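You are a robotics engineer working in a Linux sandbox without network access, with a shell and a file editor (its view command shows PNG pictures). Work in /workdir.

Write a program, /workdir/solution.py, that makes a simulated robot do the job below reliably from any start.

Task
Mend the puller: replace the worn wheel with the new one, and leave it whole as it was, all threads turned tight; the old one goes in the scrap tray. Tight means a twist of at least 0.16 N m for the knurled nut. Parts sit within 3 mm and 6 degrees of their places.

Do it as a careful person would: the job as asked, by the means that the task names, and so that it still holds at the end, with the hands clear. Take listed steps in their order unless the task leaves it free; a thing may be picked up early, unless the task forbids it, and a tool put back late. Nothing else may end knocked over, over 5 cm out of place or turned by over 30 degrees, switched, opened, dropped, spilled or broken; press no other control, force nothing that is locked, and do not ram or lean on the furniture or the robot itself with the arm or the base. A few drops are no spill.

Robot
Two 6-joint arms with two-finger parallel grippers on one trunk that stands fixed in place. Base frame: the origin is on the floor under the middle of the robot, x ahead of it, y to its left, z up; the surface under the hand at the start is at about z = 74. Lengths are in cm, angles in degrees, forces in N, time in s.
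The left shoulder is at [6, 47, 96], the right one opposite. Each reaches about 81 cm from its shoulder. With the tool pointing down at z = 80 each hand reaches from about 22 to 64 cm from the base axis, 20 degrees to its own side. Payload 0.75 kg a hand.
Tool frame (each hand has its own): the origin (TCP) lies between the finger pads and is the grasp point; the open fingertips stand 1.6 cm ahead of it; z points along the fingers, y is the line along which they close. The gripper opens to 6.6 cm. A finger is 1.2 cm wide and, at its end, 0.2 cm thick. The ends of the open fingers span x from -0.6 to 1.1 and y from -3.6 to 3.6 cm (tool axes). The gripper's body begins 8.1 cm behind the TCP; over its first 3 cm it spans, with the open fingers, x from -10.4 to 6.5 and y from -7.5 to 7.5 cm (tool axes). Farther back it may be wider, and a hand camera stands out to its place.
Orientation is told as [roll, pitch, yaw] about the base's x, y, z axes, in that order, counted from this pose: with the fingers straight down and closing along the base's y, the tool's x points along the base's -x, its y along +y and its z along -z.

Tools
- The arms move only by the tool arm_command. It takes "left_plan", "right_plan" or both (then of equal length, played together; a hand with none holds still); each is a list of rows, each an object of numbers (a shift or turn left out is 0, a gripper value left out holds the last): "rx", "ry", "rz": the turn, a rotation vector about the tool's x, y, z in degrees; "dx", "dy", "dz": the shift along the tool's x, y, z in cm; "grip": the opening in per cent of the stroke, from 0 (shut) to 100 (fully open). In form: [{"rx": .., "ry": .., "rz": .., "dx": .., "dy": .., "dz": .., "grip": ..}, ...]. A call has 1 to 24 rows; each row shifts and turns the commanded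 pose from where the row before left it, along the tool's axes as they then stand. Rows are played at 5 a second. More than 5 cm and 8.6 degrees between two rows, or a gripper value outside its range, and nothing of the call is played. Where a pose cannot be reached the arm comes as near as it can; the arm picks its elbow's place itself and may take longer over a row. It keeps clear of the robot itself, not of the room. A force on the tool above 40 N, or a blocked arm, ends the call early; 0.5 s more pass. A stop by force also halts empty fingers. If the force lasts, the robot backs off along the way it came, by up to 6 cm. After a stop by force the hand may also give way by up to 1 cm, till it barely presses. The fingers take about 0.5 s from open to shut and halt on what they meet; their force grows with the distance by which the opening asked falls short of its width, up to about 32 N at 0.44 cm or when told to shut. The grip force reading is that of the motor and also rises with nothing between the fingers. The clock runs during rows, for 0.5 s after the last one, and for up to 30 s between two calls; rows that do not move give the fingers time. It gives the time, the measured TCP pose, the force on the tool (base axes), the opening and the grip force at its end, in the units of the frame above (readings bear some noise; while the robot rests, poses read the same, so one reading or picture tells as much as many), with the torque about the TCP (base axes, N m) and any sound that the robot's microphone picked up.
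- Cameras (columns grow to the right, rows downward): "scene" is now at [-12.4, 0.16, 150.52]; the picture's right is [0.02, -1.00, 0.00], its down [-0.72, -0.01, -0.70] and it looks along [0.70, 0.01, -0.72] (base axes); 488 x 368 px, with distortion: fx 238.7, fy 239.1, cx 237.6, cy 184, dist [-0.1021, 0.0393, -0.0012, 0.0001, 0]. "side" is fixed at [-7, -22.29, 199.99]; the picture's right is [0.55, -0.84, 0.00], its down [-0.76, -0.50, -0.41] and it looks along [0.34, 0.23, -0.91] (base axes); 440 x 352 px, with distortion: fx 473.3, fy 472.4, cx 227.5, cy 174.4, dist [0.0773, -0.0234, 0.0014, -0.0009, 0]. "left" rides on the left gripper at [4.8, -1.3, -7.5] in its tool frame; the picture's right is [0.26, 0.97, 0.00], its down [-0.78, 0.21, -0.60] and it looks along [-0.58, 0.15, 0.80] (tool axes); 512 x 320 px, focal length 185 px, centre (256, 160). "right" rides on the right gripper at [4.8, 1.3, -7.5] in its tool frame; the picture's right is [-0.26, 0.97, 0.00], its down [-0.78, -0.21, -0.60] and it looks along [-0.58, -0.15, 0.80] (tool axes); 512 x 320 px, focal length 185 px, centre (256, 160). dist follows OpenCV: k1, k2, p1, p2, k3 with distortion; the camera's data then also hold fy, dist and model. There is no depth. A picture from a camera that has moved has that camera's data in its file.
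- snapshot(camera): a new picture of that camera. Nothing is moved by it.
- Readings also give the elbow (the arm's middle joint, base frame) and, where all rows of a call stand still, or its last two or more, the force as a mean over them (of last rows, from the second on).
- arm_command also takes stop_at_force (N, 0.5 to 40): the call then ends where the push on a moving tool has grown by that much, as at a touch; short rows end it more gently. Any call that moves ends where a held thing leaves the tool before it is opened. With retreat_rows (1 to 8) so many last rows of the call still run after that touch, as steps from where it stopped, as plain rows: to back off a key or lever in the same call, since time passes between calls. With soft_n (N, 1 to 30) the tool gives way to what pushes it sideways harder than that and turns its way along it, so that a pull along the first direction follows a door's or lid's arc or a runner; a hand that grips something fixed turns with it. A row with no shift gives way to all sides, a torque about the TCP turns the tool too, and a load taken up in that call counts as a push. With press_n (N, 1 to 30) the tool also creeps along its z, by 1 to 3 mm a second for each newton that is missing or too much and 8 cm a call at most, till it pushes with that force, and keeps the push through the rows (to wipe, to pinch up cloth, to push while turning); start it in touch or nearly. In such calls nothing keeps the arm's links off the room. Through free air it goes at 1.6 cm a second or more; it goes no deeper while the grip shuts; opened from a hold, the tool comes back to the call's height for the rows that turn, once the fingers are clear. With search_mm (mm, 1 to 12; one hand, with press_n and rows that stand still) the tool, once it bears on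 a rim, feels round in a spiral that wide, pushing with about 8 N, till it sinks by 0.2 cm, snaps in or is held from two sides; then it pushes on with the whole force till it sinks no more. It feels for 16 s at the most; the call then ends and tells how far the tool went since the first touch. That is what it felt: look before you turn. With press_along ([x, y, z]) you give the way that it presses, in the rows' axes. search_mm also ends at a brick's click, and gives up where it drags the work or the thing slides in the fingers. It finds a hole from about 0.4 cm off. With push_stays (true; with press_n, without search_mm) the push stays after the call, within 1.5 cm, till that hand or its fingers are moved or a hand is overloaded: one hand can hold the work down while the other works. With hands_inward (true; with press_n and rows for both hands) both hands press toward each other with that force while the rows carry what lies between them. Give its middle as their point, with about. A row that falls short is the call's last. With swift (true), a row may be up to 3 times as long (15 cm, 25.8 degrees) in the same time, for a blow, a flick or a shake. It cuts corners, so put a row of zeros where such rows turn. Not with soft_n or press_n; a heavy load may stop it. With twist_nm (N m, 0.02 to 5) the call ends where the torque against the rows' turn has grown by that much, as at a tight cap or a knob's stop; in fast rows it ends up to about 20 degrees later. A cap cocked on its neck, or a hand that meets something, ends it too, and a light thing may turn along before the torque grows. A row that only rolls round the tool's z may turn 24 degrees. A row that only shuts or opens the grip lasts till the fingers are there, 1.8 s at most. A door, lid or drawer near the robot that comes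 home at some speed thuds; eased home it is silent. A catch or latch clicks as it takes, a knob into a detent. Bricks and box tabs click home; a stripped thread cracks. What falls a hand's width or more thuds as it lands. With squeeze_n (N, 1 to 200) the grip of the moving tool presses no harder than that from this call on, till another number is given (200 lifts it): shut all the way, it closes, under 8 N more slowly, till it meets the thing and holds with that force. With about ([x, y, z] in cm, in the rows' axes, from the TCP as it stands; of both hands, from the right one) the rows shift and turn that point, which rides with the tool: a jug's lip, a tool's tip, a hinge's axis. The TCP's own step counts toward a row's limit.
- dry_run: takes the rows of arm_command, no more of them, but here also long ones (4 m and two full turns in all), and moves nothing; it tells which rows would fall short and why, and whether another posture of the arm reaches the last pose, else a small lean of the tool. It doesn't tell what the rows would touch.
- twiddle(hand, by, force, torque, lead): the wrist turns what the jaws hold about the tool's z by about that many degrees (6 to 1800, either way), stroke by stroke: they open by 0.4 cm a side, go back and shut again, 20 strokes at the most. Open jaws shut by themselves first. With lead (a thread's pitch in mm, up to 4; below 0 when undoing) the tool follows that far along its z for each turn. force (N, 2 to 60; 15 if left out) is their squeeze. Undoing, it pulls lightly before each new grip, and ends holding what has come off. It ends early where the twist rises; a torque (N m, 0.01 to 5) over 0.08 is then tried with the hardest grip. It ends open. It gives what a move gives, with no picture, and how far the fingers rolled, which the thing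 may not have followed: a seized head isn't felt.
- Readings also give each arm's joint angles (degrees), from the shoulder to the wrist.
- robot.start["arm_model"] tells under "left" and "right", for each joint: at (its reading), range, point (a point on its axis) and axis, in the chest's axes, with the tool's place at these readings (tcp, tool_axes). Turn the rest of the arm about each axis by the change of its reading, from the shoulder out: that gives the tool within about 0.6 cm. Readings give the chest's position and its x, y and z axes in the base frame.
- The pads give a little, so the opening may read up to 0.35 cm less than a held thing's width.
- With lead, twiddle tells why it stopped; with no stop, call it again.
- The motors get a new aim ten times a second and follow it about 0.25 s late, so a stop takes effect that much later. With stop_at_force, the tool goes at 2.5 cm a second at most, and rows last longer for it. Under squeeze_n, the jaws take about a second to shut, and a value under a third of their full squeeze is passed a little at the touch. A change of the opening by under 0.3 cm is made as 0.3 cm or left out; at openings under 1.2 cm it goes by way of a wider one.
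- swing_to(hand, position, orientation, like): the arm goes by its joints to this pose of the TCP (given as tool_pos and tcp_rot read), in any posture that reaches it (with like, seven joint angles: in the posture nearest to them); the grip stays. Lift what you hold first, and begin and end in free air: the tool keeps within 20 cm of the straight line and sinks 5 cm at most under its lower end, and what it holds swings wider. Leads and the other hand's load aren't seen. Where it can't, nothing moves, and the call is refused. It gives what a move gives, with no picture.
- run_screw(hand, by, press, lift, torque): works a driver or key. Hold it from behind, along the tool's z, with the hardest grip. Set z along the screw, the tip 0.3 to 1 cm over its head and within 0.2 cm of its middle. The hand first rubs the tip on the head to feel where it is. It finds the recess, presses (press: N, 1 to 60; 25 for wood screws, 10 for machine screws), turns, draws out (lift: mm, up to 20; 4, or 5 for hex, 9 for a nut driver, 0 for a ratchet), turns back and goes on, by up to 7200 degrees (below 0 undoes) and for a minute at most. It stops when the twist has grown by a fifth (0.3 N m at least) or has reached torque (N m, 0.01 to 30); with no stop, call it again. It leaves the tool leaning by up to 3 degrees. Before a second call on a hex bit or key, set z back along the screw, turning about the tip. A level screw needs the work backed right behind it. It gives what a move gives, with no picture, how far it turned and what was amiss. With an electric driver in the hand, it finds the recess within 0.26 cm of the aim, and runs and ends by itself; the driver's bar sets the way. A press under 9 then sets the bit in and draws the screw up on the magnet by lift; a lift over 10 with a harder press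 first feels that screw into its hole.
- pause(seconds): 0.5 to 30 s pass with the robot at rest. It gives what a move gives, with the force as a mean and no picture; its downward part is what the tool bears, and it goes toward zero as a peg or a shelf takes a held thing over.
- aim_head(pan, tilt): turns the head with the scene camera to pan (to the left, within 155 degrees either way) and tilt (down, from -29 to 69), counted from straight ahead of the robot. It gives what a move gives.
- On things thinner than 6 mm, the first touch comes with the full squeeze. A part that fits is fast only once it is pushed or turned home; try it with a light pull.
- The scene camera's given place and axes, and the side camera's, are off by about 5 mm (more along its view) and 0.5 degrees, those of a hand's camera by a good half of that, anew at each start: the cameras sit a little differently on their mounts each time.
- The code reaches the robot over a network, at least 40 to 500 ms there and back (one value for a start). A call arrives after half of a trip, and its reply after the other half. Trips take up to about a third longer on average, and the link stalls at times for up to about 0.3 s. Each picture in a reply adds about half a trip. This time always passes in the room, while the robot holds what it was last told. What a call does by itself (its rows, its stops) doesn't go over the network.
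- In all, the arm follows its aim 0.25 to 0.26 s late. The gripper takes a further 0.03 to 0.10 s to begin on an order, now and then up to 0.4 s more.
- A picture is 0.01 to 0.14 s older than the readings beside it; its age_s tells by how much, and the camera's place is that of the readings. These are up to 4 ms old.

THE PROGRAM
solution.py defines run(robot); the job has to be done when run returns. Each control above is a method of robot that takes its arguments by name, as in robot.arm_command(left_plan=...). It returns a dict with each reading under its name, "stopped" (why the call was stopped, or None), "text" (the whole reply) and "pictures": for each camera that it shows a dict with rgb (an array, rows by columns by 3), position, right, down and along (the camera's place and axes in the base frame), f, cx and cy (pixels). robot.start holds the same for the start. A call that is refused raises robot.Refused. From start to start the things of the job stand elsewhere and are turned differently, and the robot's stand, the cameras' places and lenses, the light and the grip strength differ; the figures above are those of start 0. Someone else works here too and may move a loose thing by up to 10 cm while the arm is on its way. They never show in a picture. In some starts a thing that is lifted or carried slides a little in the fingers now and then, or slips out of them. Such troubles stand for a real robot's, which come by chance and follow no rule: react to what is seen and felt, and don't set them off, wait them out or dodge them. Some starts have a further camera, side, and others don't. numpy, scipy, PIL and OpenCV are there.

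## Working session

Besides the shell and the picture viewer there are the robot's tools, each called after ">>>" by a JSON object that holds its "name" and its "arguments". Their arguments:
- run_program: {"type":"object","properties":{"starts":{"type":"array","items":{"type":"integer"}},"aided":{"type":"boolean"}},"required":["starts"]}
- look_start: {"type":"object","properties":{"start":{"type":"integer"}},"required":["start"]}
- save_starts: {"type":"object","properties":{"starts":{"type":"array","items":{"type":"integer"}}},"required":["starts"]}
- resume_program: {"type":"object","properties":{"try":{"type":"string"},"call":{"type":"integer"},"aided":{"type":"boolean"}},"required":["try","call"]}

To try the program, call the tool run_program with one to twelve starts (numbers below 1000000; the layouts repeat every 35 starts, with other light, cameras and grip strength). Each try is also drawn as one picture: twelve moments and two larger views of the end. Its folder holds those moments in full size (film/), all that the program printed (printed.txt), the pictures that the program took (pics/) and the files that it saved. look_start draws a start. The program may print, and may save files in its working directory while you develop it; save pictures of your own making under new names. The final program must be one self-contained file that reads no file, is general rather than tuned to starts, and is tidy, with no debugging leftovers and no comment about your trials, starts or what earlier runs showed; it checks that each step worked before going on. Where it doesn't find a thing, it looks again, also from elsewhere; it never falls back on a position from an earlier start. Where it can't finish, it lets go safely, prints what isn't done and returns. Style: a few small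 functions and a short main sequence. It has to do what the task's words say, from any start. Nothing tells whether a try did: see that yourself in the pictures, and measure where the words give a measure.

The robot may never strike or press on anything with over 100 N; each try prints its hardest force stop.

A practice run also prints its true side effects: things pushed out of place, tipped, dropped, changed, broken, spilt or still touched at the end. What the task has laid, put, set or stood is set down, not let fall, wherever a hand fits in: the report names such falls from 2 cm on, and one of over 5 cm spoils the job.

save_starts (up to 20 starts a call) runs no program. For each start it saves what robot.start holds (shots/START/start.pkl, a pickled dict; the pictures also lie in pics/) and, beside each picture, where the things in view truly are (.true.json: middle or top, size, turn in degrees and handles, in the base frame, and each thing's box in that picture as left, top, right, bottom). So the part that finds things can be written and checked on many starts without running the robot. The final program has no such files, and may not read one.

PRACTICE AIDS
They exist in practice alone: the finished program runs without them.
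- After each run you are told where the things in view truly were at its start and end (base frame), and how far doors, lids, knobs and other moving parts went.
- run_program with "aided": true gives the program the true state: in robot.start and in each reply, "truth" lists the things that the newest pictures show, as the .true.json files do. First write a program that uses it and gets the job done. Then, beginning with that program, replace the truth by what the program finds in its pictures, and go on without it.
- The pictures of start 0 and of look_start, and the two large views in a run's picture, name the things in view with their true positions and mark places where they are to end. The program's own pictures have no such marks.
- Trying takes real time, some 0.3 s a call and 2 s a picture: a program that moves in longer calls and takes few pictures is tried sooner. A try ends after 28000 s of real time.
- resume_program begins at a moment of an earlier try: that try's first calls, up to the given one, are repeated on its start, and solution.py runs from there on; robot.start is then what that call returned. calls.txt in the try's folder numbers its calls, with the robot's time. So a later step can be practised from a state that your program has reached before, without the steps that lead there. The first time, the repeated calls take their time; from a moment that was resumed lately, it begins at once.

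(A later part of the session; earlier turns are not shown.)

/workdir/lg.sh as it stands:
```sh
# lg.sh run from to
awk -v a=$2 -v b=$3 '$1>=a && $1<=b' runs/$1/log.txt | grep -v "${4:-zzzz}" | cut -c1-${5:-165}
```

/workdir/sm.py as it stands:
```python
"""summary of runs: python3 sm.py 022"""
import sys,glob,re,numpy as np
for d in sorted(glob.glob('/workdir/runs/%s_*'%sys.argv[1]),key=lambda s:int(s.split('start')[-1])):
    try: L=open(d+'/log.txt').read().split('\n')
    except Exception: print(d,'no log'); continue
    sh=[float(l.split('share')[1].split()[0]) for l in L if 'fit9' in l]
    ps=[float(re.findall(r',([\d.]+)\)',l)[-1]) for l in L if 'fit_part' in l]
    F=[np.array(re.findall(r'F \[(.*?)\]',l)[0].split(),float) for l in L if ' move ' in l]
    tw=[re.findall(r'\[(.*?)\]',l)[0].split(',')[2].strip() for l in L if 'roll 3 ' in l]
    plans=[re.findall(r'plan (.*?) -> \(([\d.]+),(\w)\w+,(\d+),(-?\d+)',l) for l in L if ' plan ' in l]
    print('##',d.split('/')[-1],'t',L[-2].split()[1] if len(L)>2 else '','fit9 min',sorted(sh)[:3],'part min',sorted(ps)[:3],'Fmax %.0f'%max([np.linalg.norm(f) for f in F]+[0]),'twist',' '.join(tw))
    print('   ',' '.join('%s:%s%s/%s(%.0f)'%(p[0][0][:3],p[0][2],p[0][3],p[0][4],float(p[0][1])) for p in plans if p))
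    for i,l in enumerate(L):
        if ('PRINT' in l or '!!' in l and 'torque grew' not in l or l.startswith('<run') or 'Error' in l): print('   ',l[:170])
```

>>> {"name": "run_program", "arguments": {"starts": [10,21,22,23,25,28,29,30,31,33,34,0], "aided": true}}

```text
start 10: the program ran to its end; ended at 597 s after 352 calls; force stops 0; side effects: none; picture: runs/029_start10/film.png
truly, at the start (base frame, cm): wheel middle [28.1, 17.2, 75.1], turned -82.0 degrees; wheel middle [33.9, 27.6, 83.1], turned -45.0 degrees; toothed pulley middle [33.9, 27.6, 85.2], turned -45.0 degrees; knurled nut middle [33.9, 27.6, 87.3], turned -45.0 degrees; worn wheel middle [33.9, 27.6, 78.5], turned -45.0 degrees; scrap tray top [45.4, 17.5, 74.4], turned -45.0 degrees; puller leaflet middle [54.3, 46.2, 87.3], turned -40.0 degrees; door lever middle [28.5, 79.6, 102.1], turned to -0.0 degrees (shut 0.0, open 40.0); scrap tray middle [45.4, 17.5, 75.5], turned -45.0 degrees
truly, at the end (base frame, cm): wheel middle [33.9, 27.6, 78.5], turned 116.0 degrees; spacer sleeve middle [33.9, 27.6, 80.8], turned -51.0 degrees; wheel middle [34.0, 27.6, 83.1], turned -78.0 degrees; toothed pulley middle [34.0, 27.6, 85.2], turned -46.0 degrees; knurled nut middle [33.9, 27.6, 87.3], turned 76.0 degrees; worn wheel middle [45.6, 17.9, 75.5], turned -48.0 degrees; scrap tray top [45.5, 17.4, 74.4], turned -45.0 degrees; puller leaflet middle [54.3, 46.2, 87.3], turned -40.0 degrees; scrap tray middle [45.5, 17.4, 75.5], turned -45.0 degrees
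truly, parts that move: door lever turns from 0 (shut) to 40 (open) degrees: -0 at the start, -0 to -0 on the way, -0 at the end
Setback: the wheel is not where it was.
Setback: the left arm was held up on its way.
Setback: the wheel slipped out of the fingers.
The puller is mended and the worn wheel lies in the scrap tray.

start 21: the program ran to its end; ended at 522 s after 312 calls; force stops 0; side effects: none; picture: runs/029_start21/film.png
truly, at the start (base frame, cm): wheel middle [43.3, 17.5, 75.1], turned 14.0 degrees; wheel middle [43.5, 5.5, 83.1], turned -90.0 degrees; toothed pulley middle [43.5, 5.5, 85.2], turned -90.0 degrees; knurled nut middle [43.5, 5.5, 87.3], turned -90.0 degrees; worn wheel middle [43.5, 5.5, 78.5], turned -90.0 degrees; scrap tray top [44.5, -9.7, 74.4], turned -90.0 degrees; binding thread cone middle [33.5, -24.2, 82.4], turned -40.0 degrees; binding thread cone middle [46.0, -24.2, 82.4], turned 10.0 degrees; scrap tray middle [44.5, -9.7, 75.5], turned -90.0 degrees; binding thread cone middle [58.5, -24.2, 82.4], turned -90.0 degrees; square post middle [55.0, -34.7, 86.6], turned -90.0 degrees
truly, at the end (base frame, cm): wheel middle [43.5, 5.5, 78.5], turned 99.0 degrees; spacer sleeve middle [43.5, 5.5, 80.8], turned -96.0 degrees; wheel middle [43.5, 5.5, 83.1], turned -15.0 degrees; toothed pulley middle [43.5, 5.5, 85.2], turned -88.0 degrees; knurled nut middle [43.5, 5.5, 87.4], turned 68.0 degrees; worn wheel middle [44.5, -9.8, 75.5], turned -147.0 degrees; scrap tray top [44.6, -9.7, 74.4], turned -90.0 degrees; binding thread cone middle [33.5, -24.2, 82.4], turned -40.0 degrees; binding thread cone middle [46.0, -24.2, 82.4], turned 10.0 degrees; square post middle [55.0, -34.7, 86.6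], turned -90.0 degrees; thread guide bar middle [32.0, -53.2, 75.8], turned -90.0 degrees; bar rest middle [32.0, -53.2, 74.7], turned -90.0 degrees; square post middle [61.0, -34.7, 86.6], turned -90.0 degrees; binding thread cone middle [58.5, -24.2, 82.4], turned -90.0 degrees; thread stand foot middle [45.0, -53.2, 79.7], turned -90.0 degrees
The puller is mended and the worn wheel lies in the scrap tray.

start 22: the program ran to its end; ended at 558 s after 323 calls; force stops 0; side effects: none; picture: runs/029_start22/film.png
truly, at the start (base frame, cm): wheel middle [38.5, 14.3, 75.1], turned -72.0 degrees; wheel middle [38.5, 0.5, 83.1], turned -90.0 degrees; toothed pulley middle [38.5, 0.5, 85.2], turned -90.0 degrees; knurled nut middle [38.5, 0.5, 87.3], turned -90.0 degrees; worn wheel middle [38.5, 0.5, 78.5], turned -90.0 degrees; scrap tray top [39.5, -14.7, 74.4], turned -90.0 degrees; binding thread cone middle [28.5, -29.2, 82.4], turned -40.0 degrees; binding thread cone middle [41.0, -29.2, 82.4], turned 10.0 degrees; scrap tray middle [39.5, -14.7, 75.5], turned -90.0 degrees; binding thread cone middle [53.5, -29.2, 82.4], turned -90.0 degrees; square post middle [50.0, -39.7, 86.6], turned -90.0 degrees; puller leaflet middle [60.8, -1.4, 87.3], turned -90.0 degrees; square post middle [56.0, -39.7, 86.6], turned -90.0 degrees; post holder middle [53.0, -39.7, 75.6], turned 0.0 degrees
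truly, at the end (base frame, cm): wheel middle [38.5, 0.5, 78.5], turned -8.0 degrees; spacer sleeve middle [38.5, 0.5, 80.8], turned -87.0 degrees; wheel middle [38.5, 0.5, 83.1], turned -86.0 degrees; toothed pulley middle [38.5, 0.5, 85.2], turned -59.0 degrees; knurled nut middle [38.5, 0.5, 87.4], turned 133.0 degrees; worn wheel middle [39.6, -14.6, 75.5], turned -146.0 degrees; scrap tray top [39.5, -14.7, 74.4], turned -90.0 degrees; binding thread cone middle [28.5, -29.2, 82.4], turned -40.0 degrees; binding thread cone middle [41.0, -29.2, 82.4], turned 10.0 degrees; square post middle [50.0, -39.7, 86.6], turned -90.0 degrees; square post middle [56.0, -39.7, 86.6], turned -90.0 degrees; binding thread cone middle [53.5, -29.2, 82.4], turned -90.0 degrees; scrap tray middle [39.5, -14.7, 75.5], turned -90.0 degrees; thread guide bar middle [27.0, -58.2, 75.8], turned -90.0 degrees; bar rest middle [27.0, -58.2, 74.7], turned -90.0 degrees; post holder middle [53.0, -39.7, 75.6], turned 0.0 degrees
truly, parts that move: door lever turns from 0 (shut) to 40 (open) degrees: -0 at the start, -0 to -0 on the way, -0 at the end
Setback: the tray is not where it was.
Setback: the stack does not look as it should.
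The puller is mended and the worn wheel lies in the scrap tray.

start 23: the program ran to its end; ended at 679 s after 335 calls; force stops 0; side effects: none; picture: runs/029_start23/film.png
truly, at the start (base frame, cm): wheel middle [44.8, 16.4, 75.1], turned 56.0 degrees; spacer sleeve middle [38.5, 0.5, 80.8], turned -90.0 degrees; wheel middle [38.5, 0.5, 83.1], turned -90.0 degrees; toothed pulley middle [38.5, 0.5, 85.2], turned -90.0 degrees; knurled nut middle [38.5, 0.5, 87.3], turned -90.0 degrees; worn wheel middle [38.5, 0.5, 78.5], turned -90.0 degrees; scrap tray top [39.5, -14.7, 74.4], turned -90.0 degrees; binding thread cone middle [28.5, -29.2, 82.4], turned -40.0 degrees; binding thread cone middle [41.0, -29.2, 82.4], turned 10.0 degrees; scrap tray middle [39.5, -14.7, 75.5], turned -90.0 degrees; puller leaflet middle [65.0, 0.5, 87.3], turned -91.0 degrees; binding thread cone middle [53.5, -29.2, 82.4], turned -90.0 degrees; square post middle [50.0, -39.7, 86.6], turned -90.0 degrees
truly, at the end (base frame, cm): wheel middle [38.5, 0.5, 78.5], turned 115.0 degrees; spacer sleeve middle [38.5, 0.5, 80.8], turned -104.0 degrees; wheel middle [38.5, 0.5, 83.1], turned -72.0 degrees; toothed pulley middle [38.5, 0.5, 85.2], turned -60.0 degrees; knurled nut middle [38.5, 0.5, 87.3], turned 45.0 degrees; worn wheel middle [40.1, -14.4, 75.5], turned -120.0 degrees; scrap tray top [39.6, -14.6, 74.4], turned -90.0 degrees; binding thread cone middle [28.5, -29.2, 82.4], turned -40.0 degrees; binding thread cone middle [41.0, -29.2, 82.4], turned 10.0 degrees; square post middle [50.0, -39.7, 86.6], turned -90.0 degrees; square post middle [56.0, -39.7, 86.6], turned -90.0 degrees; binding thread cone middle [53.5, -29.2, 82.4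], turned -90.0 degrees; scrap tray middle [39.6, -14.6, 75.5], turned -90.0 degrees; thread guide bar middle [27.0, -58.2, 75.8], turned -90.0 degrees; bar rest middle [27.0, -58.2, 74.7], turned -90.0 degrees; post holder middle [53.0, -39.7, 75.6], turned 0.0 degrees
truly, parts that move: door lever turns from 0 (shut) to 40 (open) degrees: -0 at the start, -0 to -0 on the way, -0 at the end
Setback: the worn wheel slipped out of the fingers.
The puller is mended and the worn wheel lies in the scrap tray.

start 25: the program ran to its end; ended at 527 s after 294 calls; force stops 0; side effects: none; picture: runs/029_start25/film.png
truly, at the start (base frame, cm): wheel middle [34.4, 26.3, 75.1], turned -133.0 degrees; wheel middle [38.5, 10.5, 83.1], turned -90.0 degrees; toothed pulley middle [38.5, 10.5, 85.2], turned -90.0 degrees; knurled nut middle [38.5, 10.5, 87.3], turned -90.0 degrees; worn wheel middle [38.5, 10.5, 78.5], turned -90.0 degrees; scrap tray top [39.5, -4.7, 74.4], turned -90.0 degrees; binding thread cone middle [28.5, -19.2, 82.4], turned -40.0 degrees; binding thread cone middle [41.0, -19.2, 82.4], turned 10.0 degrees; scrap tray middle [39.5, -4.7, 75.5], turned -90.0 degrees; binding thread cone middle [53.5, -19.2, 82.4], turned -90.0 degrees; square post middle [50.0, -29.7, 86.6], turned -90.0 degrees; square post middle [56.0, -29.7, 86.6], turned -90.0 degrees
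truly, at the end (base frame, cm): wheel middle [38.5, 10.5, 78.5], turned 109.0 degrees; spacer sleeve middle [38.5, 10.5, 80.8], turned -82.0 degrees; wheel middle [38.5, 10.5, 83.1], turned -100.0 degrees; toothed pulley middle [38.5, 10.5, 85.2], turned -90.0 degrees; knurled nut middle [38.5, 10.5, 87.4], turned 146.0 degrees; worn wheel middle [39.4, -4.2, 75.5], turned -6.0 degrees; scrap tray top [39.5, -4.7, 74.4], turned -90.0 degrees; binding thread cone middle [28.5, -19.2, 82.4], turned -40.0 degrees; square post middle [50.0, -29.7, 86.6], turned -90.0 degrees; binding thread cone middle [41.0, -19.2, 82.4], turned 10.0 degrees; square post middle [56.0, -29.7, 86.6], turned -90.0 degrees; thread guide bar middle [27.0, -48.2, 75.8], turned -90.0 degrees; bar rest middle [27.0, -48.2, 74.7], turned -90.0 degrees; thread stand foot middle [40.0, -48.2, 79.7], turned -90.0 degrees; binding thread cone middle [53.5, -19.2, 82.4], turned -90.0 degrees; cone holder middle [52.0, -39.2, 75.7], turned -90.0 degrees
The puller is mended and the worn wheel lies in the scrap tray.

start 28: the program ran to its end; ended at 508 s after 303 calls; force stops 0; side effects: none; picture: runs/029_start28/film.png
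truly, at the start (base frame, cm): wheel middle [34.4, 16.7, 75.1], turned -165.0 degrees; wheel middle [38.5, 5.5, 83.1], turned -90.0 degrees; toothed pulley middle [38.5, 5.5, 85.2], turned -90.0 degrees; knurled nut middle [38.5, 5.5, 87.3], turned -90.0 degrees; worn wheel middle [38.5, 5.5, 78.5], turned -90.0 degrees; scrap tray top [39.5, -9.7, 74.4], turned -90.0 degrees; binding thread cone middle [28.5, -24.2, 82.4], turned -40.0 degrees; binding thread cone middle [41.0, -24.2, 82.4], turned 10.0 degrees; scrap tray middle [39.5, -9.7, 75.5], turned -90.0 degrees; binding thread cone middle [53.5, -24.2, 82.4], turned -90.0 degrees; puller leaflet middle [58.4, 5.3, 87.3], turned -90.0 degrees; square post middle [50.0, -34.7, 86.6], turned -90.0 degrees; square post middle [56.0, -34.7, 86.6], turned -90.0 degrees; post holder middle [53.0, -34.7, 75.6], turned 0.0 degrees
truly, at the end (base frame, cm): wheel middle [38.5, 5.5, 78.5], turned 175.0 degrees; spacer sleeve middle [38.5, 5.5, 80.8], turned -110.0 degrees; wheel middle [38.5, 5.5, 83.1], turned -114.0 degrees; toothed pulley middle [38.5, 5.5, 85.2], turned -87.0 degrees; knurled nut middle [38.5, 5.5, 87.4], turned 156.0 degrees; worn wheel middle [39.5, -9.2, 75.5], turned -113.0 degrees; scrap tray top [39.5, -9.6, 74.4], turned -90.0 degrees; binding thread cone middle [28.5, -24.2, 82.4], turned -40.0 degrees; binding thread cone middle [41.0, -24.2, 82.4], turned 10.0 degrees; square post middle [50.0, -34.7, 86.6], turned -90.0 degrees; square post middle [56.0, -34.7, 86.6], turned -90.0 degrees; binding thread cone middle [53.5, -24.2, 82.4], turned -90.0 degrees; thread guide bar middle [27.0, -53.2, 75.8], turned -90.0 degrees; bar rest middle [27.0, -53.2, 74.7], turned -90.0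 degrees; thread stand foot middle [40.0, -53.2, 79.7], turned -90.0 degrees; post holder middle [53.0, -34.7, 75.6], turned 0.0 degrees
The puller is mended and the worn wheel lies in the scrap tray.

start 29: the program ran to its end; ended at 564 s after 313 calls; force stops 0; side effects: none; picture: runs/029_start29/film.png
truly, at the start (base frame, cm): wheel middle [31.8, 12.9, 75.1], turned -32.0 degrees; spacer sleeve middle [38.5, 0.5, 80.8], turned -90.0 degrees; wheel middle [38.5, 0.5, 83.1], turned -90.0 degrees; toothed pulley middle [38.5, 0.5, 85.2], turned -90.0 degrees; knurled nut middle [38.5, 0.5, 87.3], turned -90.0 degrees; worn wheel middle [38.5, 0.5, 78.5], turned -90.0 degrees; scrap tray top [39.5, -14.7, 74.4], turned -90.0 degrees; binding thread cone middle [28.5, -29.2, 82.4], turned -40.0 degrees; binding thread cone middle [41.0, -29.2, 82.4], turned 10.0 degrees; scrap tray middle [39.5, -14.7, 75.5], turned -90.0 degrees; binding thread cone middle [53.5, -29.2, 82.4], turned -90.0 degrees; square post middle [50.0, -39.7, 86.6], turned -90.0 degrees; square post middle [56.0, -39.7, 86.6], turned -90.0 degrees; puller leaflet middle [61.1, -0.9, 87.3], turned -83.0 degrees
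truly, at the end (base frame, cm): wheel middle [38.5, 0.5, 78.5], turned 3.0 degrees; spacer sleeve middle [38.5, 0.5, 80.8], turned -98.0 degrees; wheel middle [38.5, 0.5, 83.1], turned -89.0 degrees; toothed pulley middle [38.5, 0.6, 85.2], turned -105.0 degrees; knurled nut middle [38.5, 0.5, 87.4], turned 139.0 degrees; worn wheel middle [40.1, -14.9, 75.5], turned 178.0 degrees; scrap tray top [39.6, -14.6, 74.4], turned -90.0 degrees; binding thread cone middle [28.5, -29.2, 82.4], turned -40.0 degrees; binding thread cone middle [41.0, -29.2, 82.4], turned 10.0 degrees; square post middle [50.0, -39.7, 86.6], turned -90.0 degrees; square post middle [56.0, -39.7, 86.6], turned -90.0 degrees; binding thread cone middle [53.5, -29.2, 82.4], turned -90.0 degrees; scrap tray middle [39.6, -14.6, 75.5], turned -90.0 degrees; thread guide bar middle [27.0, -58.2, 75.8], turned -90.0 degrees; bar rest middle [27.0, -58.2, 74.7], turned -90.0 degrees; post holder middle [53.0, -39.7, 75.6], turned 0.0 degrees
truly, parts that move: door lever turns from 0 (shut) to 40 (open) degrees: -0 at the start, -0 to -0 on the way, -0 at the end
The puller is mended and the worn wheel lies in the scrap tray.

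start 30: the program ran to its end; ended at 538 s after 315 calls; force stops 0; side effects: none; picture: runs/029_start30/film.png
truly, at the start (base frame, cm): wheel middle [33.8, 9.7, 75.1], turned -141.0 degrees; wheel middle [38.5, -4.5, 83.1], turned -90.0 degrees; toothed pulley middle [38.5, -4.5, 85.2], turned -90.0 degrees; knurled nut middle [38.5, -4.5, 87.3], turned -90.0 degrees; worn wheel middle [38.5, -4.5, 78.5], turned -90.0 degrees; scrap tray top [39.5, -19.7, 74.4], turned -90.0 degrees; binding thread cone middle [28.5, -34.2, 82.4], turned -40.0 degrees; binding thread cone middle [41.0, -34.2, 82.4], turned 10.0 degrees; scrap tray middle [39.5, -19.7, 75.5], turned -90.0 degrees; binding thread cone middle [53.5, -34.2, 82.4], turned -90.0 degrees; square post middle [50.0, -44.7, 86.6], turned -90.0 degrees
truly, at the end (base frame, cm): wheel middle [38.5, -4.4, 78.5], turned -167.0 degrees; spacer sleeve middle [38.5, -4.5, 80.8], turned -90.0 degrees; wheel middle [38.5, -4.4, 83.1], turned -26.0 degrees; toothed pulley middle [38.5, -4.5, 85.2], turned -76.0 degrees; knurled nut middle [38.5, -4.5, 87.4], turned 63.0 degrees; worn wheel middle [40.0, -19.6, 75.5], turned -117.0 degrees; scrap tray top [39.5, -19.7, 74.4], turned -90.0 degrees; binding thread cone middle [28.5, -34.2, 82.4], turned -40.0 degrees; binding thread cone middle [41.0, -34.2, 82.4], turned 10.0 degrees; square post middle [50.0, -44.7, 86.6], turned -90.0 degrees; binding thread cone middle [53.5, -34.2, 82.4], turned -90.0 degrees; square post middle [56.0, -44.7, 86.6], turned -90.0 degrees; scrap tray middle [39.5, -19.7, 75.5], turned -90.0 degrees
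truly, parts that move: door lever turns from 0 (shut) to 40 (open) degrees: -0 at the start, -0 to -0 on the way, -0 at the end
The puller is mended and the worn wheel lies in the scrap tray.

start 31: the program ran to its end; ended at 618 s after 324 calls; force stops 0; side effects: none; picture: runs/029_start31/film.png
truly, at the start (base frame, cm): wheel middle [43.7, 7.5, 75.1], turned 110.0 degrees; spacer sleeve middle [38.5, -4.5, 80.8], turned -90.0 degrees; wheel middle [38.5, -4.5, 83.1], turned -90.0 degrees; toothed pulley middle [38.5, -4.5, 85.2], turned -90.0 degrees; knurled nut middle [38.5, -4.5, 87.3], turned -90.0 degrees; worn wheel middle [38.5, -4.5, 78.5], turned -90.0 degrees; scrap tray top [39.5, -19.7, 74.4], turned -90.0 degrees; binding thread cone middle [28.5, -34.2, 82.4], turned -40.0 degrees; scrap tray middle [39.5, -19.7, 75.5], turned -90.0 degrees; binding thread cone middle [41.0, -34.2, 82.4], turned 10.0 degrees; puller leaflet middle [60.7, -4.1, 87.3], turned -90.0 degrees; binding thread cone middle [53.5, -34.2, 82.4], turned -90.0 degrees
truly, at the end (base frame, cm): wheel middle [38.5, -4.5, 78.5], turned 38.0 degrees; spacer sleeve middle [38.5, -4.5, 80.8], turned 0.0 degrees; wheel middle [38.5, -4.5, 83.1], turned -90.0 degrees; toothed pulley middle [38.5, -4.5, 85.2], turned -25.0 degrees; knurled nut middle [38.5, -4.5, 87.4], turned -96.0 degrees; worn wheel middle [39.6, -19.7, 75.5], turned -102.0 degrees; scrap tray top [39.6, -19.6, 74.4], turned -90.0 degrees; binding thread cone middle [28.5, -34.2, 82.4], turned -40.0 degrees; binding thread cone middle [41.0, -34.2, 82.4], turned 10.0 degrees; square post middle [50.0, -44.7, 86.6], turned -90.0 degrees; binding thread cone middle [53.5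, -34.2, 82.4], turned -90.0 degrees; square post middle [56.0, -44.7, 86.6], turned -90.0 degrees; scrap tray middle [39.6, -19.6, 75.5], turned -90.0 degrees; post holder middle [53.0, -44.7, 75.6], turned 0.0 degrees; thread guide bar middle [27.0, -63.2, 75.8], turned -90.0 degrees
truly, parts that move: door lever turns from 0 (shut) to 40 (open) degrees: -0 at the start, -0 to -0 on the way, -0 at the end
Setback: the nut is not where it was.
Setback: the stack does not look as it should.
The puller is mended and the worn wheel lies in the scrap tray.

start 33: the program ran to its end; ended at 175 s after 88 calls; force stops 0; side effects: puller nut on the floor; picture: runs/029_start33/film.png
truly, at the start (base frame, cm): wheel middle [32.0, 11.7, 75.1], turned 151.0 degrees; wheel middle [43.5, 5.5, 83.1], turned -90.0 degrees; toothed pulley middle [43.5, 5.5, 85.2], turned -90.0 degrees; knurled nut middle [43.5, 5.5, 87.3], turned -90.0 degrees; worn wheel middle [43.5, 5.5, 78.5], turned -90.0 degrees; scrap tray top [44.5, -9.7, 74.4], turned -90.0 degrees; binding thread cone middle [33.5, -24.2, 82.4], turned -40.0 degrees; binding thread cone middle [46.0, -24.2, 82.4], turned 10.0 degrees; scrap tray middle [44.5, -9.7, 75.5], turned -90.0 degrees; binding thread cone middle [58.5, -24.2, 82.4], turned -90.0 degrees; square post middle [55.0, -34.7, 86.6], turned -90.0 degrees; puller leaflet middle [66.6, 6.4, 87.3], turned -88.0 degrees; square post middle [61.0, -34.7, 86.6], turned -90.0 degrees
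truly, at the end (base frame, cm): wheel middle [32.0, 11.7, 75.1], turned 151.0 degrees; spacer sleeve middle [43.5, 5.5, 80.8], turned -90.0 degrees; wheel middle [43.5, 5.5, 83.1], turned -90.0 degrees; toothed pulley middle [43.5, 5.5, 85.2], turned -90.0 degrees; knurled nut middle [48.0, 66.7, 1.9], turned 86.0 degrees; worn wheel middle [43.5, 5.5, 78.5], turned -90.0 degrees; scrap tray top [44.5, -9.7, 74.4], turned -90.0 degrees; binding thread cone middle [33.5, -24.2, 82.4], turned -40.0 degrees; binding thread cone middle [46.0, -24.2, 82.4], turned 10.0 degrees; square post middle [55.0, -34.7, 86.6], turned -90.0 degrees; thread guide bar middle [32.0, -53.2, 75.8], turned -90.0 degrees; bar rest middle [32.0, -53.2, 74.7], turned -90.0 degrees; square post middle [61.0, -34.7, 86.6], turned -90.0 degrees; binding thread cone middle [58.5, -24.2, 82.4], turned -90.0 degrees; thread stand foot middle [45.0, -53.2, 79.7], turned -90.0 degrees
Setback: the nut slipped out of the fingers.
Stopped: the nut is not to be found. Not done: remove the nut, remove the pulley, remove the wheel, remove the sleeve, remove the worn wheel, install the new wheel, install the sleeve, install the wheel, install the pulley, install the nut

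start 34: the program ran to its end; ended at 517 s after 306 calls; force stops 0; side effects: none; picture: runs/029_start34/film.png
truly, at the start (base frame, cm): wheel middle [34.6, 18.1, 75.1], turned -81.0 degrees; spacer sleeve middle [43.5, 5.5, 80.8], turned -90.0 degrees; wheel middle [43.5, 5.5, 83.1], turned -90.0 degrees; toothed pulley middle [43.5, 5.5, 85.2], turned -90.0 degrees; knurled nut middle [43.5, 5.5, 87.3], turned -90.0 degrees; worn wheel middle [43.5, 5.5, 78.5], turned -90.0 degrees; scrap tray top [44.5, -9.7, 74.4], turned -90.0 degrees; binding thread cone middle [33.5, -24.2, 82.4], turned -40.0 degrees; binding thread cone middle [46.0, -24.2, 82.4], turned 10.0 degrees; scrap tray middle [44.5, -9.7, 75.5], turned -90.0 degrees; puller leaflet middle [64.8, 5.7, 87.3], turned -84.0 degrees; binding thread cone middle [58.5, -24.2, 82.4], turned -90.0 degrees
truly, at the end (base frame, cm): wheel middle [43.5, 5.5, 78.5], turned 8.0 degrees; spacer sleeve middle [43.5, 5.5, 80.8], turned -114.0 degrees; wheel middle [43.5, 5.5, 83.1], turned -105.0 degrees; toothed pulley middle [43.5, 5.5, 85.2], turned -80.0 degrees; knurled nut middle [43.5, 5.5, 87.4], turned 145.0 degrees; worn wheel middle [45.0, -9.6, 75.5], turned -124.0 degrees; scrap tray top [44.6, -9.5, 74.4], turned -90.0 degrees; binding thread cone middle [33.5, -24.2, 82.4], turned -40.0 degrees; binding thread cone middle [46.0, -24.2, 82.4], turned 10.0 degrees; square post middle [55.0, -34.7, 86.6], turned -90.0 degrees; thread guide bar middle [32.0, -53.2, 75.8], turned -90.0 degrees; square post middle [61.0, -34.7, 86.6], turned -90.0 degrees; bar rest middle [32.0, -53.2, 74.7], turned -90.0 degrees; binding thread cone middle [58.5, -24.2, 82.4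], turned -90.0 degrees; thread stand foot middle [45.0, -53.2, 79.7], turned -90.0 degrees
The puller is mended and the worn wheel lies in the scrap tray.

start 0: the program ran to its end; ended at 573 s after 304 calls; force stops 0; side effects: none; picture: runs/029_start0/film.png
truly, at the start (base frame, cm): wheel middle [35.4, 16.2, 75.1], turned 81.0 degrees; wheel middle [38.5, 0.5, 83.1], turned -90.0 degrees; toothed pulley middle [38.5, 0.5, 85.2], turned -90.0 degrees; knurled nut middle [38.5, 0.5, 87.3], turned -90.0 degrees; worn wheel middle [38.5, 0.5, 78.5], turned -90.0 degrees; scrap tray top [39.5, -14.7, 74.4], turned -90.0 degrees; binding thread cone middle [28.5, -29.2, 82.4], turned -40.0 degrees; scrap tray middle [39.5, -14.7, 75.5], turned -90.0 degrees; binding thread cone middle [41.0, -29.2, 82.4], turned 10.0 degrees; binding thread cone middle [53.5, -29.2, 82.4], turned -90.0 degrees; square post middle [50.0, -39.7, 86.6], turned -90.0 degrees; puller leaflet middle [64.8, 1.5, 87.3], turned -92.0 degrees; square post middle [56.0, -39.7, 86.6], turned -90.0 degrees
truly, at the end (base frame, cm): wheel middle [38.5, 0.5, 78.5], turned 162.0 degrees; spacer sleeve middle [38.5, 0.5, 80.8], turned -102.0 degrees; wheel middle [38.6, 0.5, 83.1], turned -102.0 degrees; toothed pulley middle [38.5, 0.5, 85.2], turned -72.0 degrees; knurled nut middle [38.5, 0.5, 87.4], turned 175.0 degrees; worn wheel middle [40.3, -14.7, 75.5], turned -113.0 degrees; scrap tray top [39.6, -14.6, 74.4], turned -90.0 degrees; binding thread cone middle [28.5, -29.2, 82.4], turned -40.0 degrees; binding thread cone middle [41.0, -29.2, 82.4], turned 10.0 degrees; square post middle [50.0, -39.7, 86.6], turned -90.0 degrees; square post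 middle [56.0, -39.7, 86.6], turned -90.0 degrees; binding thread cone middle [53.5, -29.2, 82.4], turned -90.0 degrees; scrap tray middle [39.6, -14.6, 75.5], turned -90.0 degrees; thread guide bar middle [27.0, -58.2, 75.8], turned -90.0 degrees; bar rest middle [27.0, -58.2, 74.7], turned -90.0 degrees; post holder middle [53.0, -39.7, 75.6], turned 0.0 degrees
truly, parts that move: door lever turns from 0 (shut) to 40 (open) degrees: -0 at the start, -0 to -0 on the way, -0 at the end
The puller is mended and the worn wheel lies in the scrap tray.
```

```bash
cd /workdir; python3 sm.py 029 | grep -v "is mended" | grep -v "^    nut:" | cut -c1-140; sh lg.sh 029_start33 58 90 "match\|fit9" 150
```

```text
## 029_start0 t 573 fit9 min [0.67, 0.71, 0.82] part min [0.56, 0.71, 0.73] Fmax 16 twist 0.11 0.34
## 029_start10 t 596 fit9 min [0.71, 0.72, 0.73] part min [0.29, 0.3, 0.31] Fmax 21 twist 0.06 0.29 0.44
    218  366 PRINT Setback: the wheel is not where it was.
    241  401    !! ['stopped in row 3 (left hand): the held thing left the tool; the commanded pose is now the measured one']
    241  401 PRINT Setback: the left arm was held up on its way.
    257  424 PRINT Setback: the wheel slipped out of the fingers.
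## 029_start21 t 522 fit9 min [0.75, 0.81, 0.91] part min [0.59, 0.66, 0.75] Fmax 18 twist 0.05 0.34
## 029_start22 t 558 fit9 min [0.68, 0.73, 0.81] part min [0.65, 0.66, 0.67] Fmax 17 twist 0.12 0.35
    144  255 PRINT Setback: the tray is not where it was.
    258  423 PRINT Setback: the stack does not look as it should.
## 029_start23 t 679 fit9 min [0.69, 0.8, 0.81] part min [0.67, 0.69, 0.73] Fmax 21 twist 0.05 0.34
    151  318    !! ['stopped in row 4 (right hand): the held thing left the tool; the commanded pose is now the measured one']
    151  318 PRINT Setback: the worn wheel slipped out of the fingers.
## 029_start25 t 527 fit9 min [0.76, 0.81, 0.85] part min [0.63, 0.72, 0.72] Fmax 17 twist 0.04 0.32
## 029_start28 t 508 fit9 min [0.74, 0.78, 0.86] part min [0.35, 0.68, 0.71] Fmax 18 twist 0.14 0.36
## 029_start29 t 564 fit9 min [0.76, 0.81, 0.85] part min [0.73, 0.77, 0.77] Fmax 17 twist 0.08 0.34
## 029_start30 t 538 fit9 min [0.83, 0.83, 0.85] part min [0.68, 0.79, 0.79] Fmax 14 twist 0.08 0.31
## 029_start31 t 618 fit9 min [0.67, 0.74, 0.74] part min [0.68, 0.73, 0.74] Fmax 12 twist 0.09 0.3
    247  455 PRINT Setback: the nut is not where it was.
    261  476 PRINT Setback: the stack does not look as it should.
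## 029_start33 t 175 fit9 min [0.88, 0.88, 0.89] part min [0.24, 0.24, 0.26] Fmax 15 twist 
     69  148    !! ['heard: thud', 'stopped in row 8 (left hand): the held thing left the tool; the commanded pose is now the measured one']
     69  148 PRINT Setback: the nut slipped out of the fingers.
     70  149    !! ['heard: thud, thud']
     85  169 PRINT Stopped: the nut is not to be found. Not done: remove the nut, remove the pulley, remove the wheel, remove the sleeve, re
## 029_start34 t 517 fit9 min [0.81, 0.82, 0.85] part min [0.69, 0.72, 0.73] Fmax 19 twist 0.04 0.35
 58  124    l move [ 0.    0.   15.37] miss [-0.06 -0.09 -0.02] 0.3 F [ 0.8 -0.5  1.9] w 6.60
 59  126    grip 0 3.63 32.9
 60  129    roll -294 [-0.08, -0.17, -0.04] [-3.7, 2.5, 2.5] j6 139.5 z 89.55
 61  133    push -7 rose 0.80 at [-0.06  0.21 16.21] F [-4.2  5.9 -2.9]
 62  135    push 4 rose -0.68 at [ 0.06  0.09 15.53] F [-0.9 -0.2  5.8]
 63  137    grip 100 6.6 0.1
 64  141    roll 310 [0.1, 0.11, 0.01] [4.3, -3.3, 2.1] j6 -154.8 z 89.19
 65  142    l move [ 0.    0.   15.52] miss [-0.06  0.11 -0.55] 0.6 F [  9.3 -11.    0.1] w 6.60
 66  143    l move [ 0.    0.   15.52] miss [-0.02  0.1  -0.28] 0.5 F [ 1.  -1.6 -3.6] w 6.60
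 67  144    l move [ 0.    0.   15.52] miss [ 0.06  0.01 -0.12] 0.1 F [  9.2 -11.6   0.8] w 6.60
 68  146    grip 0 3.66 33.0
 69  148    !! ['heard: thud', 'stopped in row 8 (left hand): the held thing left the tool; the commanded pose is now the measured one']
 69  148    roll -294 [-0.1, -0.09, 0.02] [1.4, -0.6, -0.6] j6 8.9 z 90.62
 69  148 PRINT Setback: the nut slipped out of the fingers.
 69  148 == recover  nut
 70  149    !! ['heard: thud, thud']
 70  149    grip 100 6.6 0.1
 71  151    l move [ 0.03 -0.17 19.47] miss [ 0.    0.02 -0.14] 0.5 F [-4.2  4.3 -3.3] w 6.60
 72  152    l move [-4.19  4.51 22.54] miss [-0.09  0.11 -0.4 ] 0.4 F [ 6.2 -6.8  0.2] w 6.60
 73  152    TRUE knurled nut [  6.4  86.1 -73.1] tilt 90 yaw -94.0
 73  152    fit_part nut -> ([44.31  5.71 85.92],0.44)
 73  152    height_on_shaft nut -> None
 73  152 == search left  nut
 74  154    l move [-4.15  4.34 23.34] miss [-0.01  0.21  0.15] 0.2 F [ 0.2  1.3 -2.7] w 6.60
 75  154    TRUE knurled nut [  5.1  68.6 -73.1] tilt 90 yaw 86.0
 75  154    fit_part nut -> ([47.88 10.11 74.81],0.24)
 75  154    fit_part nut -> ([43.82  8.24 74.82],0.30)
 75  154    fit_part nut -> ([38.65 11.04 74.  ],0.33)
 76  157    l move [-6.72  1.29 23.  ] miss [ 0.02 -0.18  0.08] 0.3 F [-4.8  6.3 -1.3] w 6.60
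 77  157    TRUE knurled nut [  4.5  61.2 -73.1] tilt 90 yaw 86.0
 77  157    fit_part nut -> ([46.3   9.89 74.83],0.26)
 77  157    fit_part nut -> ([40.5   7.42 74.79],0.38)
 77  157    fit_part nut -> ([40.44  4.36 74.77],0.40)
 78  161    l move [-0.9   6.67 23.  ] miss [0.11 0.08 0.04] 0.3 F [-3.1  2.7 -0.4] w 6.60
 79  161    fit_part nut -> ([48.11 10.61 74.8 ],0.27)
 79  161    fit_part nut -> ([39.07 11.27 74.01],0.42)
 79  161    fit_part nut -> ([43.79  8.73 74.81],0.32)
 80  164    l move [-6.84  4.16 22.34] miss [-0.02 -0.03 -0.2 ] 0.1 F [ 4.  -5.2 -1.4] w 6.60
 81  164    TRUE spacer sleeve [0.  0.  5.6] tilt 0 yaw -90.0
 81  164    fit_part nut -> ([46.41 10.01 74.81],0.27)
 81  164    fit_part nut -> ([ 64.56 -15.63  73.95],0.29)
 81  164    fit_part nut -> ([38.25 11.19 74.  ],0.24)
 82  167    l move [-3.75  7.01 22.34] miss [-0.13  0.03  0.21] 0.2 F [-5.   4.1 -1.3] w 6.60
 83  167    fit_part nut -> ([47.53 10.52 74.82],0.31)
 83  167    fit_part nut -> ([48.79  7.43 74.81],0.41)
 83  167    fit_part nut -> ([ 62.53 -15.34  74.02],0.59)
 84  169    l move [-6.56  6.95 21.25] miss [ 0.04 -0.06 -0.09] 0.4 F [ 3.8 -4.9 -0.8] w 6.60
 85  169    fit_part nut -> ([ 73.26 -18.61  73.94],0.31)
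 85  169    fit_part nut -> ([48.28 10.19 74.84],0.38)
 85  169    fit_part nut -> ([ 73.63 -23.45  74.04],0.32)
 85  169 PRINT Stopped: the nut is not to be found. Not done: remove the nut, remove the pulley, remove the wheel, remove the sleeve, remove the worn 
 86  171    grip 100 6.6 0.0
 87  172    l move [-7.46  7.9  23.83] miss [-0.12  0.13 -0.1 ] 0.0 F [ 3.  -3.4 -1.2] w 6.60
 88  175    l move [-16.32  27.3   36.  ] miss [-0.21  0.06  0.07] 1.3 F [ 0.8 -1.1 -1.7] w 6.60
```

```bash
cd /workdir; grep -A7 "left the tool" runs/02[5689]_*/log.txt -B3 | grep "left the tool\|TRUE\|move\|held est" | grep -v "^--" | sed 's/runs.//; s/.log.txt//' | cut -c1-135 | head -70
```

```text
025_start24-106  196    l move [-0.1   0.14 10.4 ] miss [-0.    0.04 -0.14] 0.4 F [-4.7  7.3  0.8] w 6.55
025_start24-108  200    l move [-0.05  0.07 11.79] miss [-0.04  0.06 -1.28] 0.6 F [  6.2  -8.6 -11.5] w 5.42
025_start24:109  202    !! ['stopped in row 4 (left hand): the held thing left the tool; the commanded pose is now the measured one']
025_start24-111  205    l move [-0.51  0.47 19.37] miss [-0.17  0.17 -1.41] 1.5 F [ 0.3 -1.3 -3.5] w 6.58
025_start24-112  206    l move [-3.43  5.11 22.54] miss [0.07 0.24 0.12] 0.4 F [ 5.1 -8.3  0.5] w 6.58
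025_start24-139  250    l move [-0.01  0.14 17.92] miss [-0.14  0.04  0.24] 0.2 F [ 1.2 -1.  -4.2] w 3.15
025_start24:141  254    !! ['heard: thud', 'stopped in row 12 (left hand): the held thing left the tool; the commanded pose is now the 
025_start24-143  258    l move [-10.47  16.78  17.5 ] miss [-0.13  0.26 -0.67] 1.2 F [ 0.2 -0.5 -4. ] w 6.60
025_start24-144  260    l move [-3.43  5.11 22.54] miss [-0.01  0.15 -0.01] 0.3 F [-4.1  6.4 -1.5] w 6.60
025_start27- 61  127    r move [-0.08 -0.09 19.49] miss [-0.02 -0.05 -0.38] 0.2 F [-3.9 -3.8 -4.5] w 3.61
025_start27: 63  132    !! ['stopped in row 10 (right hand): the held thing left the tool; the commanded pose is now the measured one']
025_start27- 65  135    r move [-12.3   -0.09  17.5 ] miss [-0.07 -0.18 -0.15] 0.1 F [ 0.6  2.  -2.8] w 6.57
025_start27- 66  137    r move [-4.76 -3.9  22.54] miss [0.06 0.   0.07] 0.6 F [ 2.5  2.2 -0.9] w 6.57
025_start27- 67  137    TRUE knurled nut [-11.9   0.3   0. ] tilt 0 yaw 172.0
025_start32- 19   29    l move [-0.08  0.09 14.68] miss [-0.15  0.22 -0.57] 1.0 F [ 8.3 -9.6 -0.3] w 6.60
025_start32- 20   31    l move [-0.08  0.09 14.68] miss [ 0.07 -0.27  0.28] 0.5 F [  9.  -11.1   0.1] w 6.60
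025_start32: 22   36    !! ['stopped in row 13 (left hand): the held thing left the tool; the commanded pose is now the measured one']
025_start32- 24   38    l move [-0.6   1.64 18.94] miss [-0.08  0.14 -1.62] 0.9 F [ 1.7 -0.9 -3.6] w 6.60
025_start32- 25   43    l move [-3.89  4.77 22.54] miss [-0.22 -0.11  0.12] 0.4 F [ 6.5 -8.   1.3] w 6.60
025_start32- 26   43    TRUE knurled nut [ 0.   0.  12.5] tilt 0 yaw 133.0
028_start10-255  414    l move [  5.33 -21.81   5.39] miss [-0.31  0.65 -0.76] 1.0 F [ 2.3 -3.5 -3.8] w 5.40
028_start10:256  417    !! ['heard: thud', 'stopped in row 7 (left hand): the held thing left the tool; the commanded pose is now the m
028_start10-258  419    l move [  3.23 -18.29  22.2 ] miss [-0.07 -0.2  -0.66] 0.7 F [ 1.7 -3.4 -3.6] w 6.61
028_start10-259  422    l move [-5.02  3.57 22.54] miss [ 0.02 -0.51  0.32] 1.6 F [ 3.9 -3.2  0. ] w 6.61
028_start10-260  422    TRUE wheel [  5.3 -23.4   0. ] tilt 0 yaw -56.0
028_start17-119  265    l move [-0.47  0.16  7.98] miss [ 0.03 -0.07  0.01] 0.6 F [-3.   3.7  2.5] w 6.58
028_start17-121  271    l move [-0.3   0.11  9.47] miss [-0.17  0.06 -0.76] 0.8 F [ 3.6 -5.1 -7. ] w 3.13
028_start17:122  274    !! ['stopped in row 6 (left hand): the held thing left the tool; the commanded pose is now the measured one']
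028_start17-124  277    l move [-1.83  0.8  18.69] miss [-0.27  0.12 -1.26] 1.2 F [ 4.8 -5.5 -1.9] w 6.60
028_start17-125  280    l move [-4.09  4.6  22.54] miss [0.06 0.02 0.02] 0.4 F [ 0.3 -0.3 -4.1] w 6.60
028_start17-246  510    l move [-11.71  -0.13   5.48] miss [-0.22  0.31 -0.73] 1.0 F [ 0.6 -1.1 -6. ] w 4.44
028_start17:247  512    !! ['stopped in row 4 (left hand): the held thing left the tool; the commanded pose is now the measured one']
028_start17-249  516    l move [-12.23   0.53  17.71] miss [ 0.01  0.16 -1.05] 1.3 F [ 2.2 -1.7 -3.4] w 6.60
028_start17-250  518    l move [-4.09  4.6  22.54] miss [ 0.02  0.25 -0.27] 0.4 F [-0.6  1.5 -3.7] w 6.60
028_start17-251  518    TRUE toothed pulley [-10.9    0.6   -0.05] tilt 0 yaw -96.0
028_start18-192  334    r move [-11.91  -0.51   5.28] miss [-0.15 -0.25 -0.42] 0.7 F [ 0.7  2.2 -5. ] w 3.08
028_start18:193  337    !! ['heard: thud', 'stopped in row 8 (right hand): the held thing left the tool; the commanded pose is now the 
028_start18-195  340    r move [-4.91 -1.66 23.11] miss [-0.05  0.03 -1.03] 1.1 F [-0.7  0.3 -2.9] w 6.59
028_start18-196  341    r move [-3.71 -4.91 22.54] miss [-0.07 -0.11 -0.04] 0.3 F [4.4 6.4 0.1] w 6.59
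028_start18-197  341    TRUE spacer sleeve [-12.7  -0.3   0. ] tilt 0 yaw -56.0
029_start10-238  396    l move [-0.09  0.51 14.85] miss [0.04 0.05 0.07] 0.1 F [0.6 0.2 2.2] w 5.43
029_start10-239  398    l move [-0.09  0.51 13.35] miss [ 0.   -0.28  0.5 ] 0.6 F [-2.7  1.2 10.7] w 5.43
029_start10-240  399    l move [-0.09  0.51 12.15] miss [-0.13 -0.25  0.14] 1.0 F [-3.5 -1.1 12.8] w 5.43
029_start10:241  401    !! ['stopped in row 3 (left hand): the held thing left the tool; the commanded pose is now the measured one']
029_start10-241  401    l move [-0.09  0.51 11.15] miss [-0.25  0.22 -0.45] 1.2 F [-0.7  0.7  1.1] w 5.05
029_start10-242  403    l move [-0.34  0.73 19.5 ] miss [-0.22  0.19 -0.21] 0.4 F [-0.3 -0.6 -5.5] w 5.02
029_start10-244  407    l move [-5.02  3.57 22.54] miss [ 0.05 -0.11  0.03] 0.6 F [-2.6  2.6 -2.2] w 4.94
029_start10-245  407    TRUE wheel [-4.   2.5 22.2] tilt 38 yaw -123.0
029_start23-148  312    r move [-0.04 -0.5   5.78] miss [-0.07  0.06 -0.06] 0.3 F [-3.5 -4.1  2. ] w 6.58
029_start23-150  316    r move [-0.03 -0.22  7.28] miss [-0.1  -0.2  -1.33] 0.9 F [  9.2  12.8 -14.5] w 5.52
029_start23:151  318    !! ['stopped in row 4 (right hand): the held thing left the tool; the commanded pose is now the measured one']
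029_start23-153  322    r move [-0.51 -3.73 17.5 ] miss [-0.06 -0.23 -1.25] 1.4 F [ 4.3  5.6 -2. ] w 6.60
029_start23-154  324    r move [-3.55 -5.03 22.54] miss [-0.07 -0.11  0.44] 0.8 F [-4.7 -5.4 -2.7] w 6.60
029_start33- 66  143    l move [ 0.    0.   15.52] miss [-0.02  0.1  -0.28] 0.5 F [ 1.  -1.6 -3.6] w 6.60
029_start33- 67  144    l move [ 0.    0.   15.52] miss [ 0.06  0.01 -0.12] 0.1 F [  9.2 -11.6   0.8] w 6.60
029_start33: 69  148    !! ['heard: thud', 'stopped in row 8 (left hand): the held thing left the tool; the commanded pose is now the m
029_start33- 71  151    l move [ 0.03 -0.17 19.47] miss [ 0.    0.02 -0.14] 0.5 F [-4.2  4.3 -3.3] w 6.60
029_start33- 72  152    l move [-4.19  4.51 22.54] miss [-0.09  0.11 -0.4 ] 0.4 F [ 6.2 -6.8  0.2] w 6.60
```

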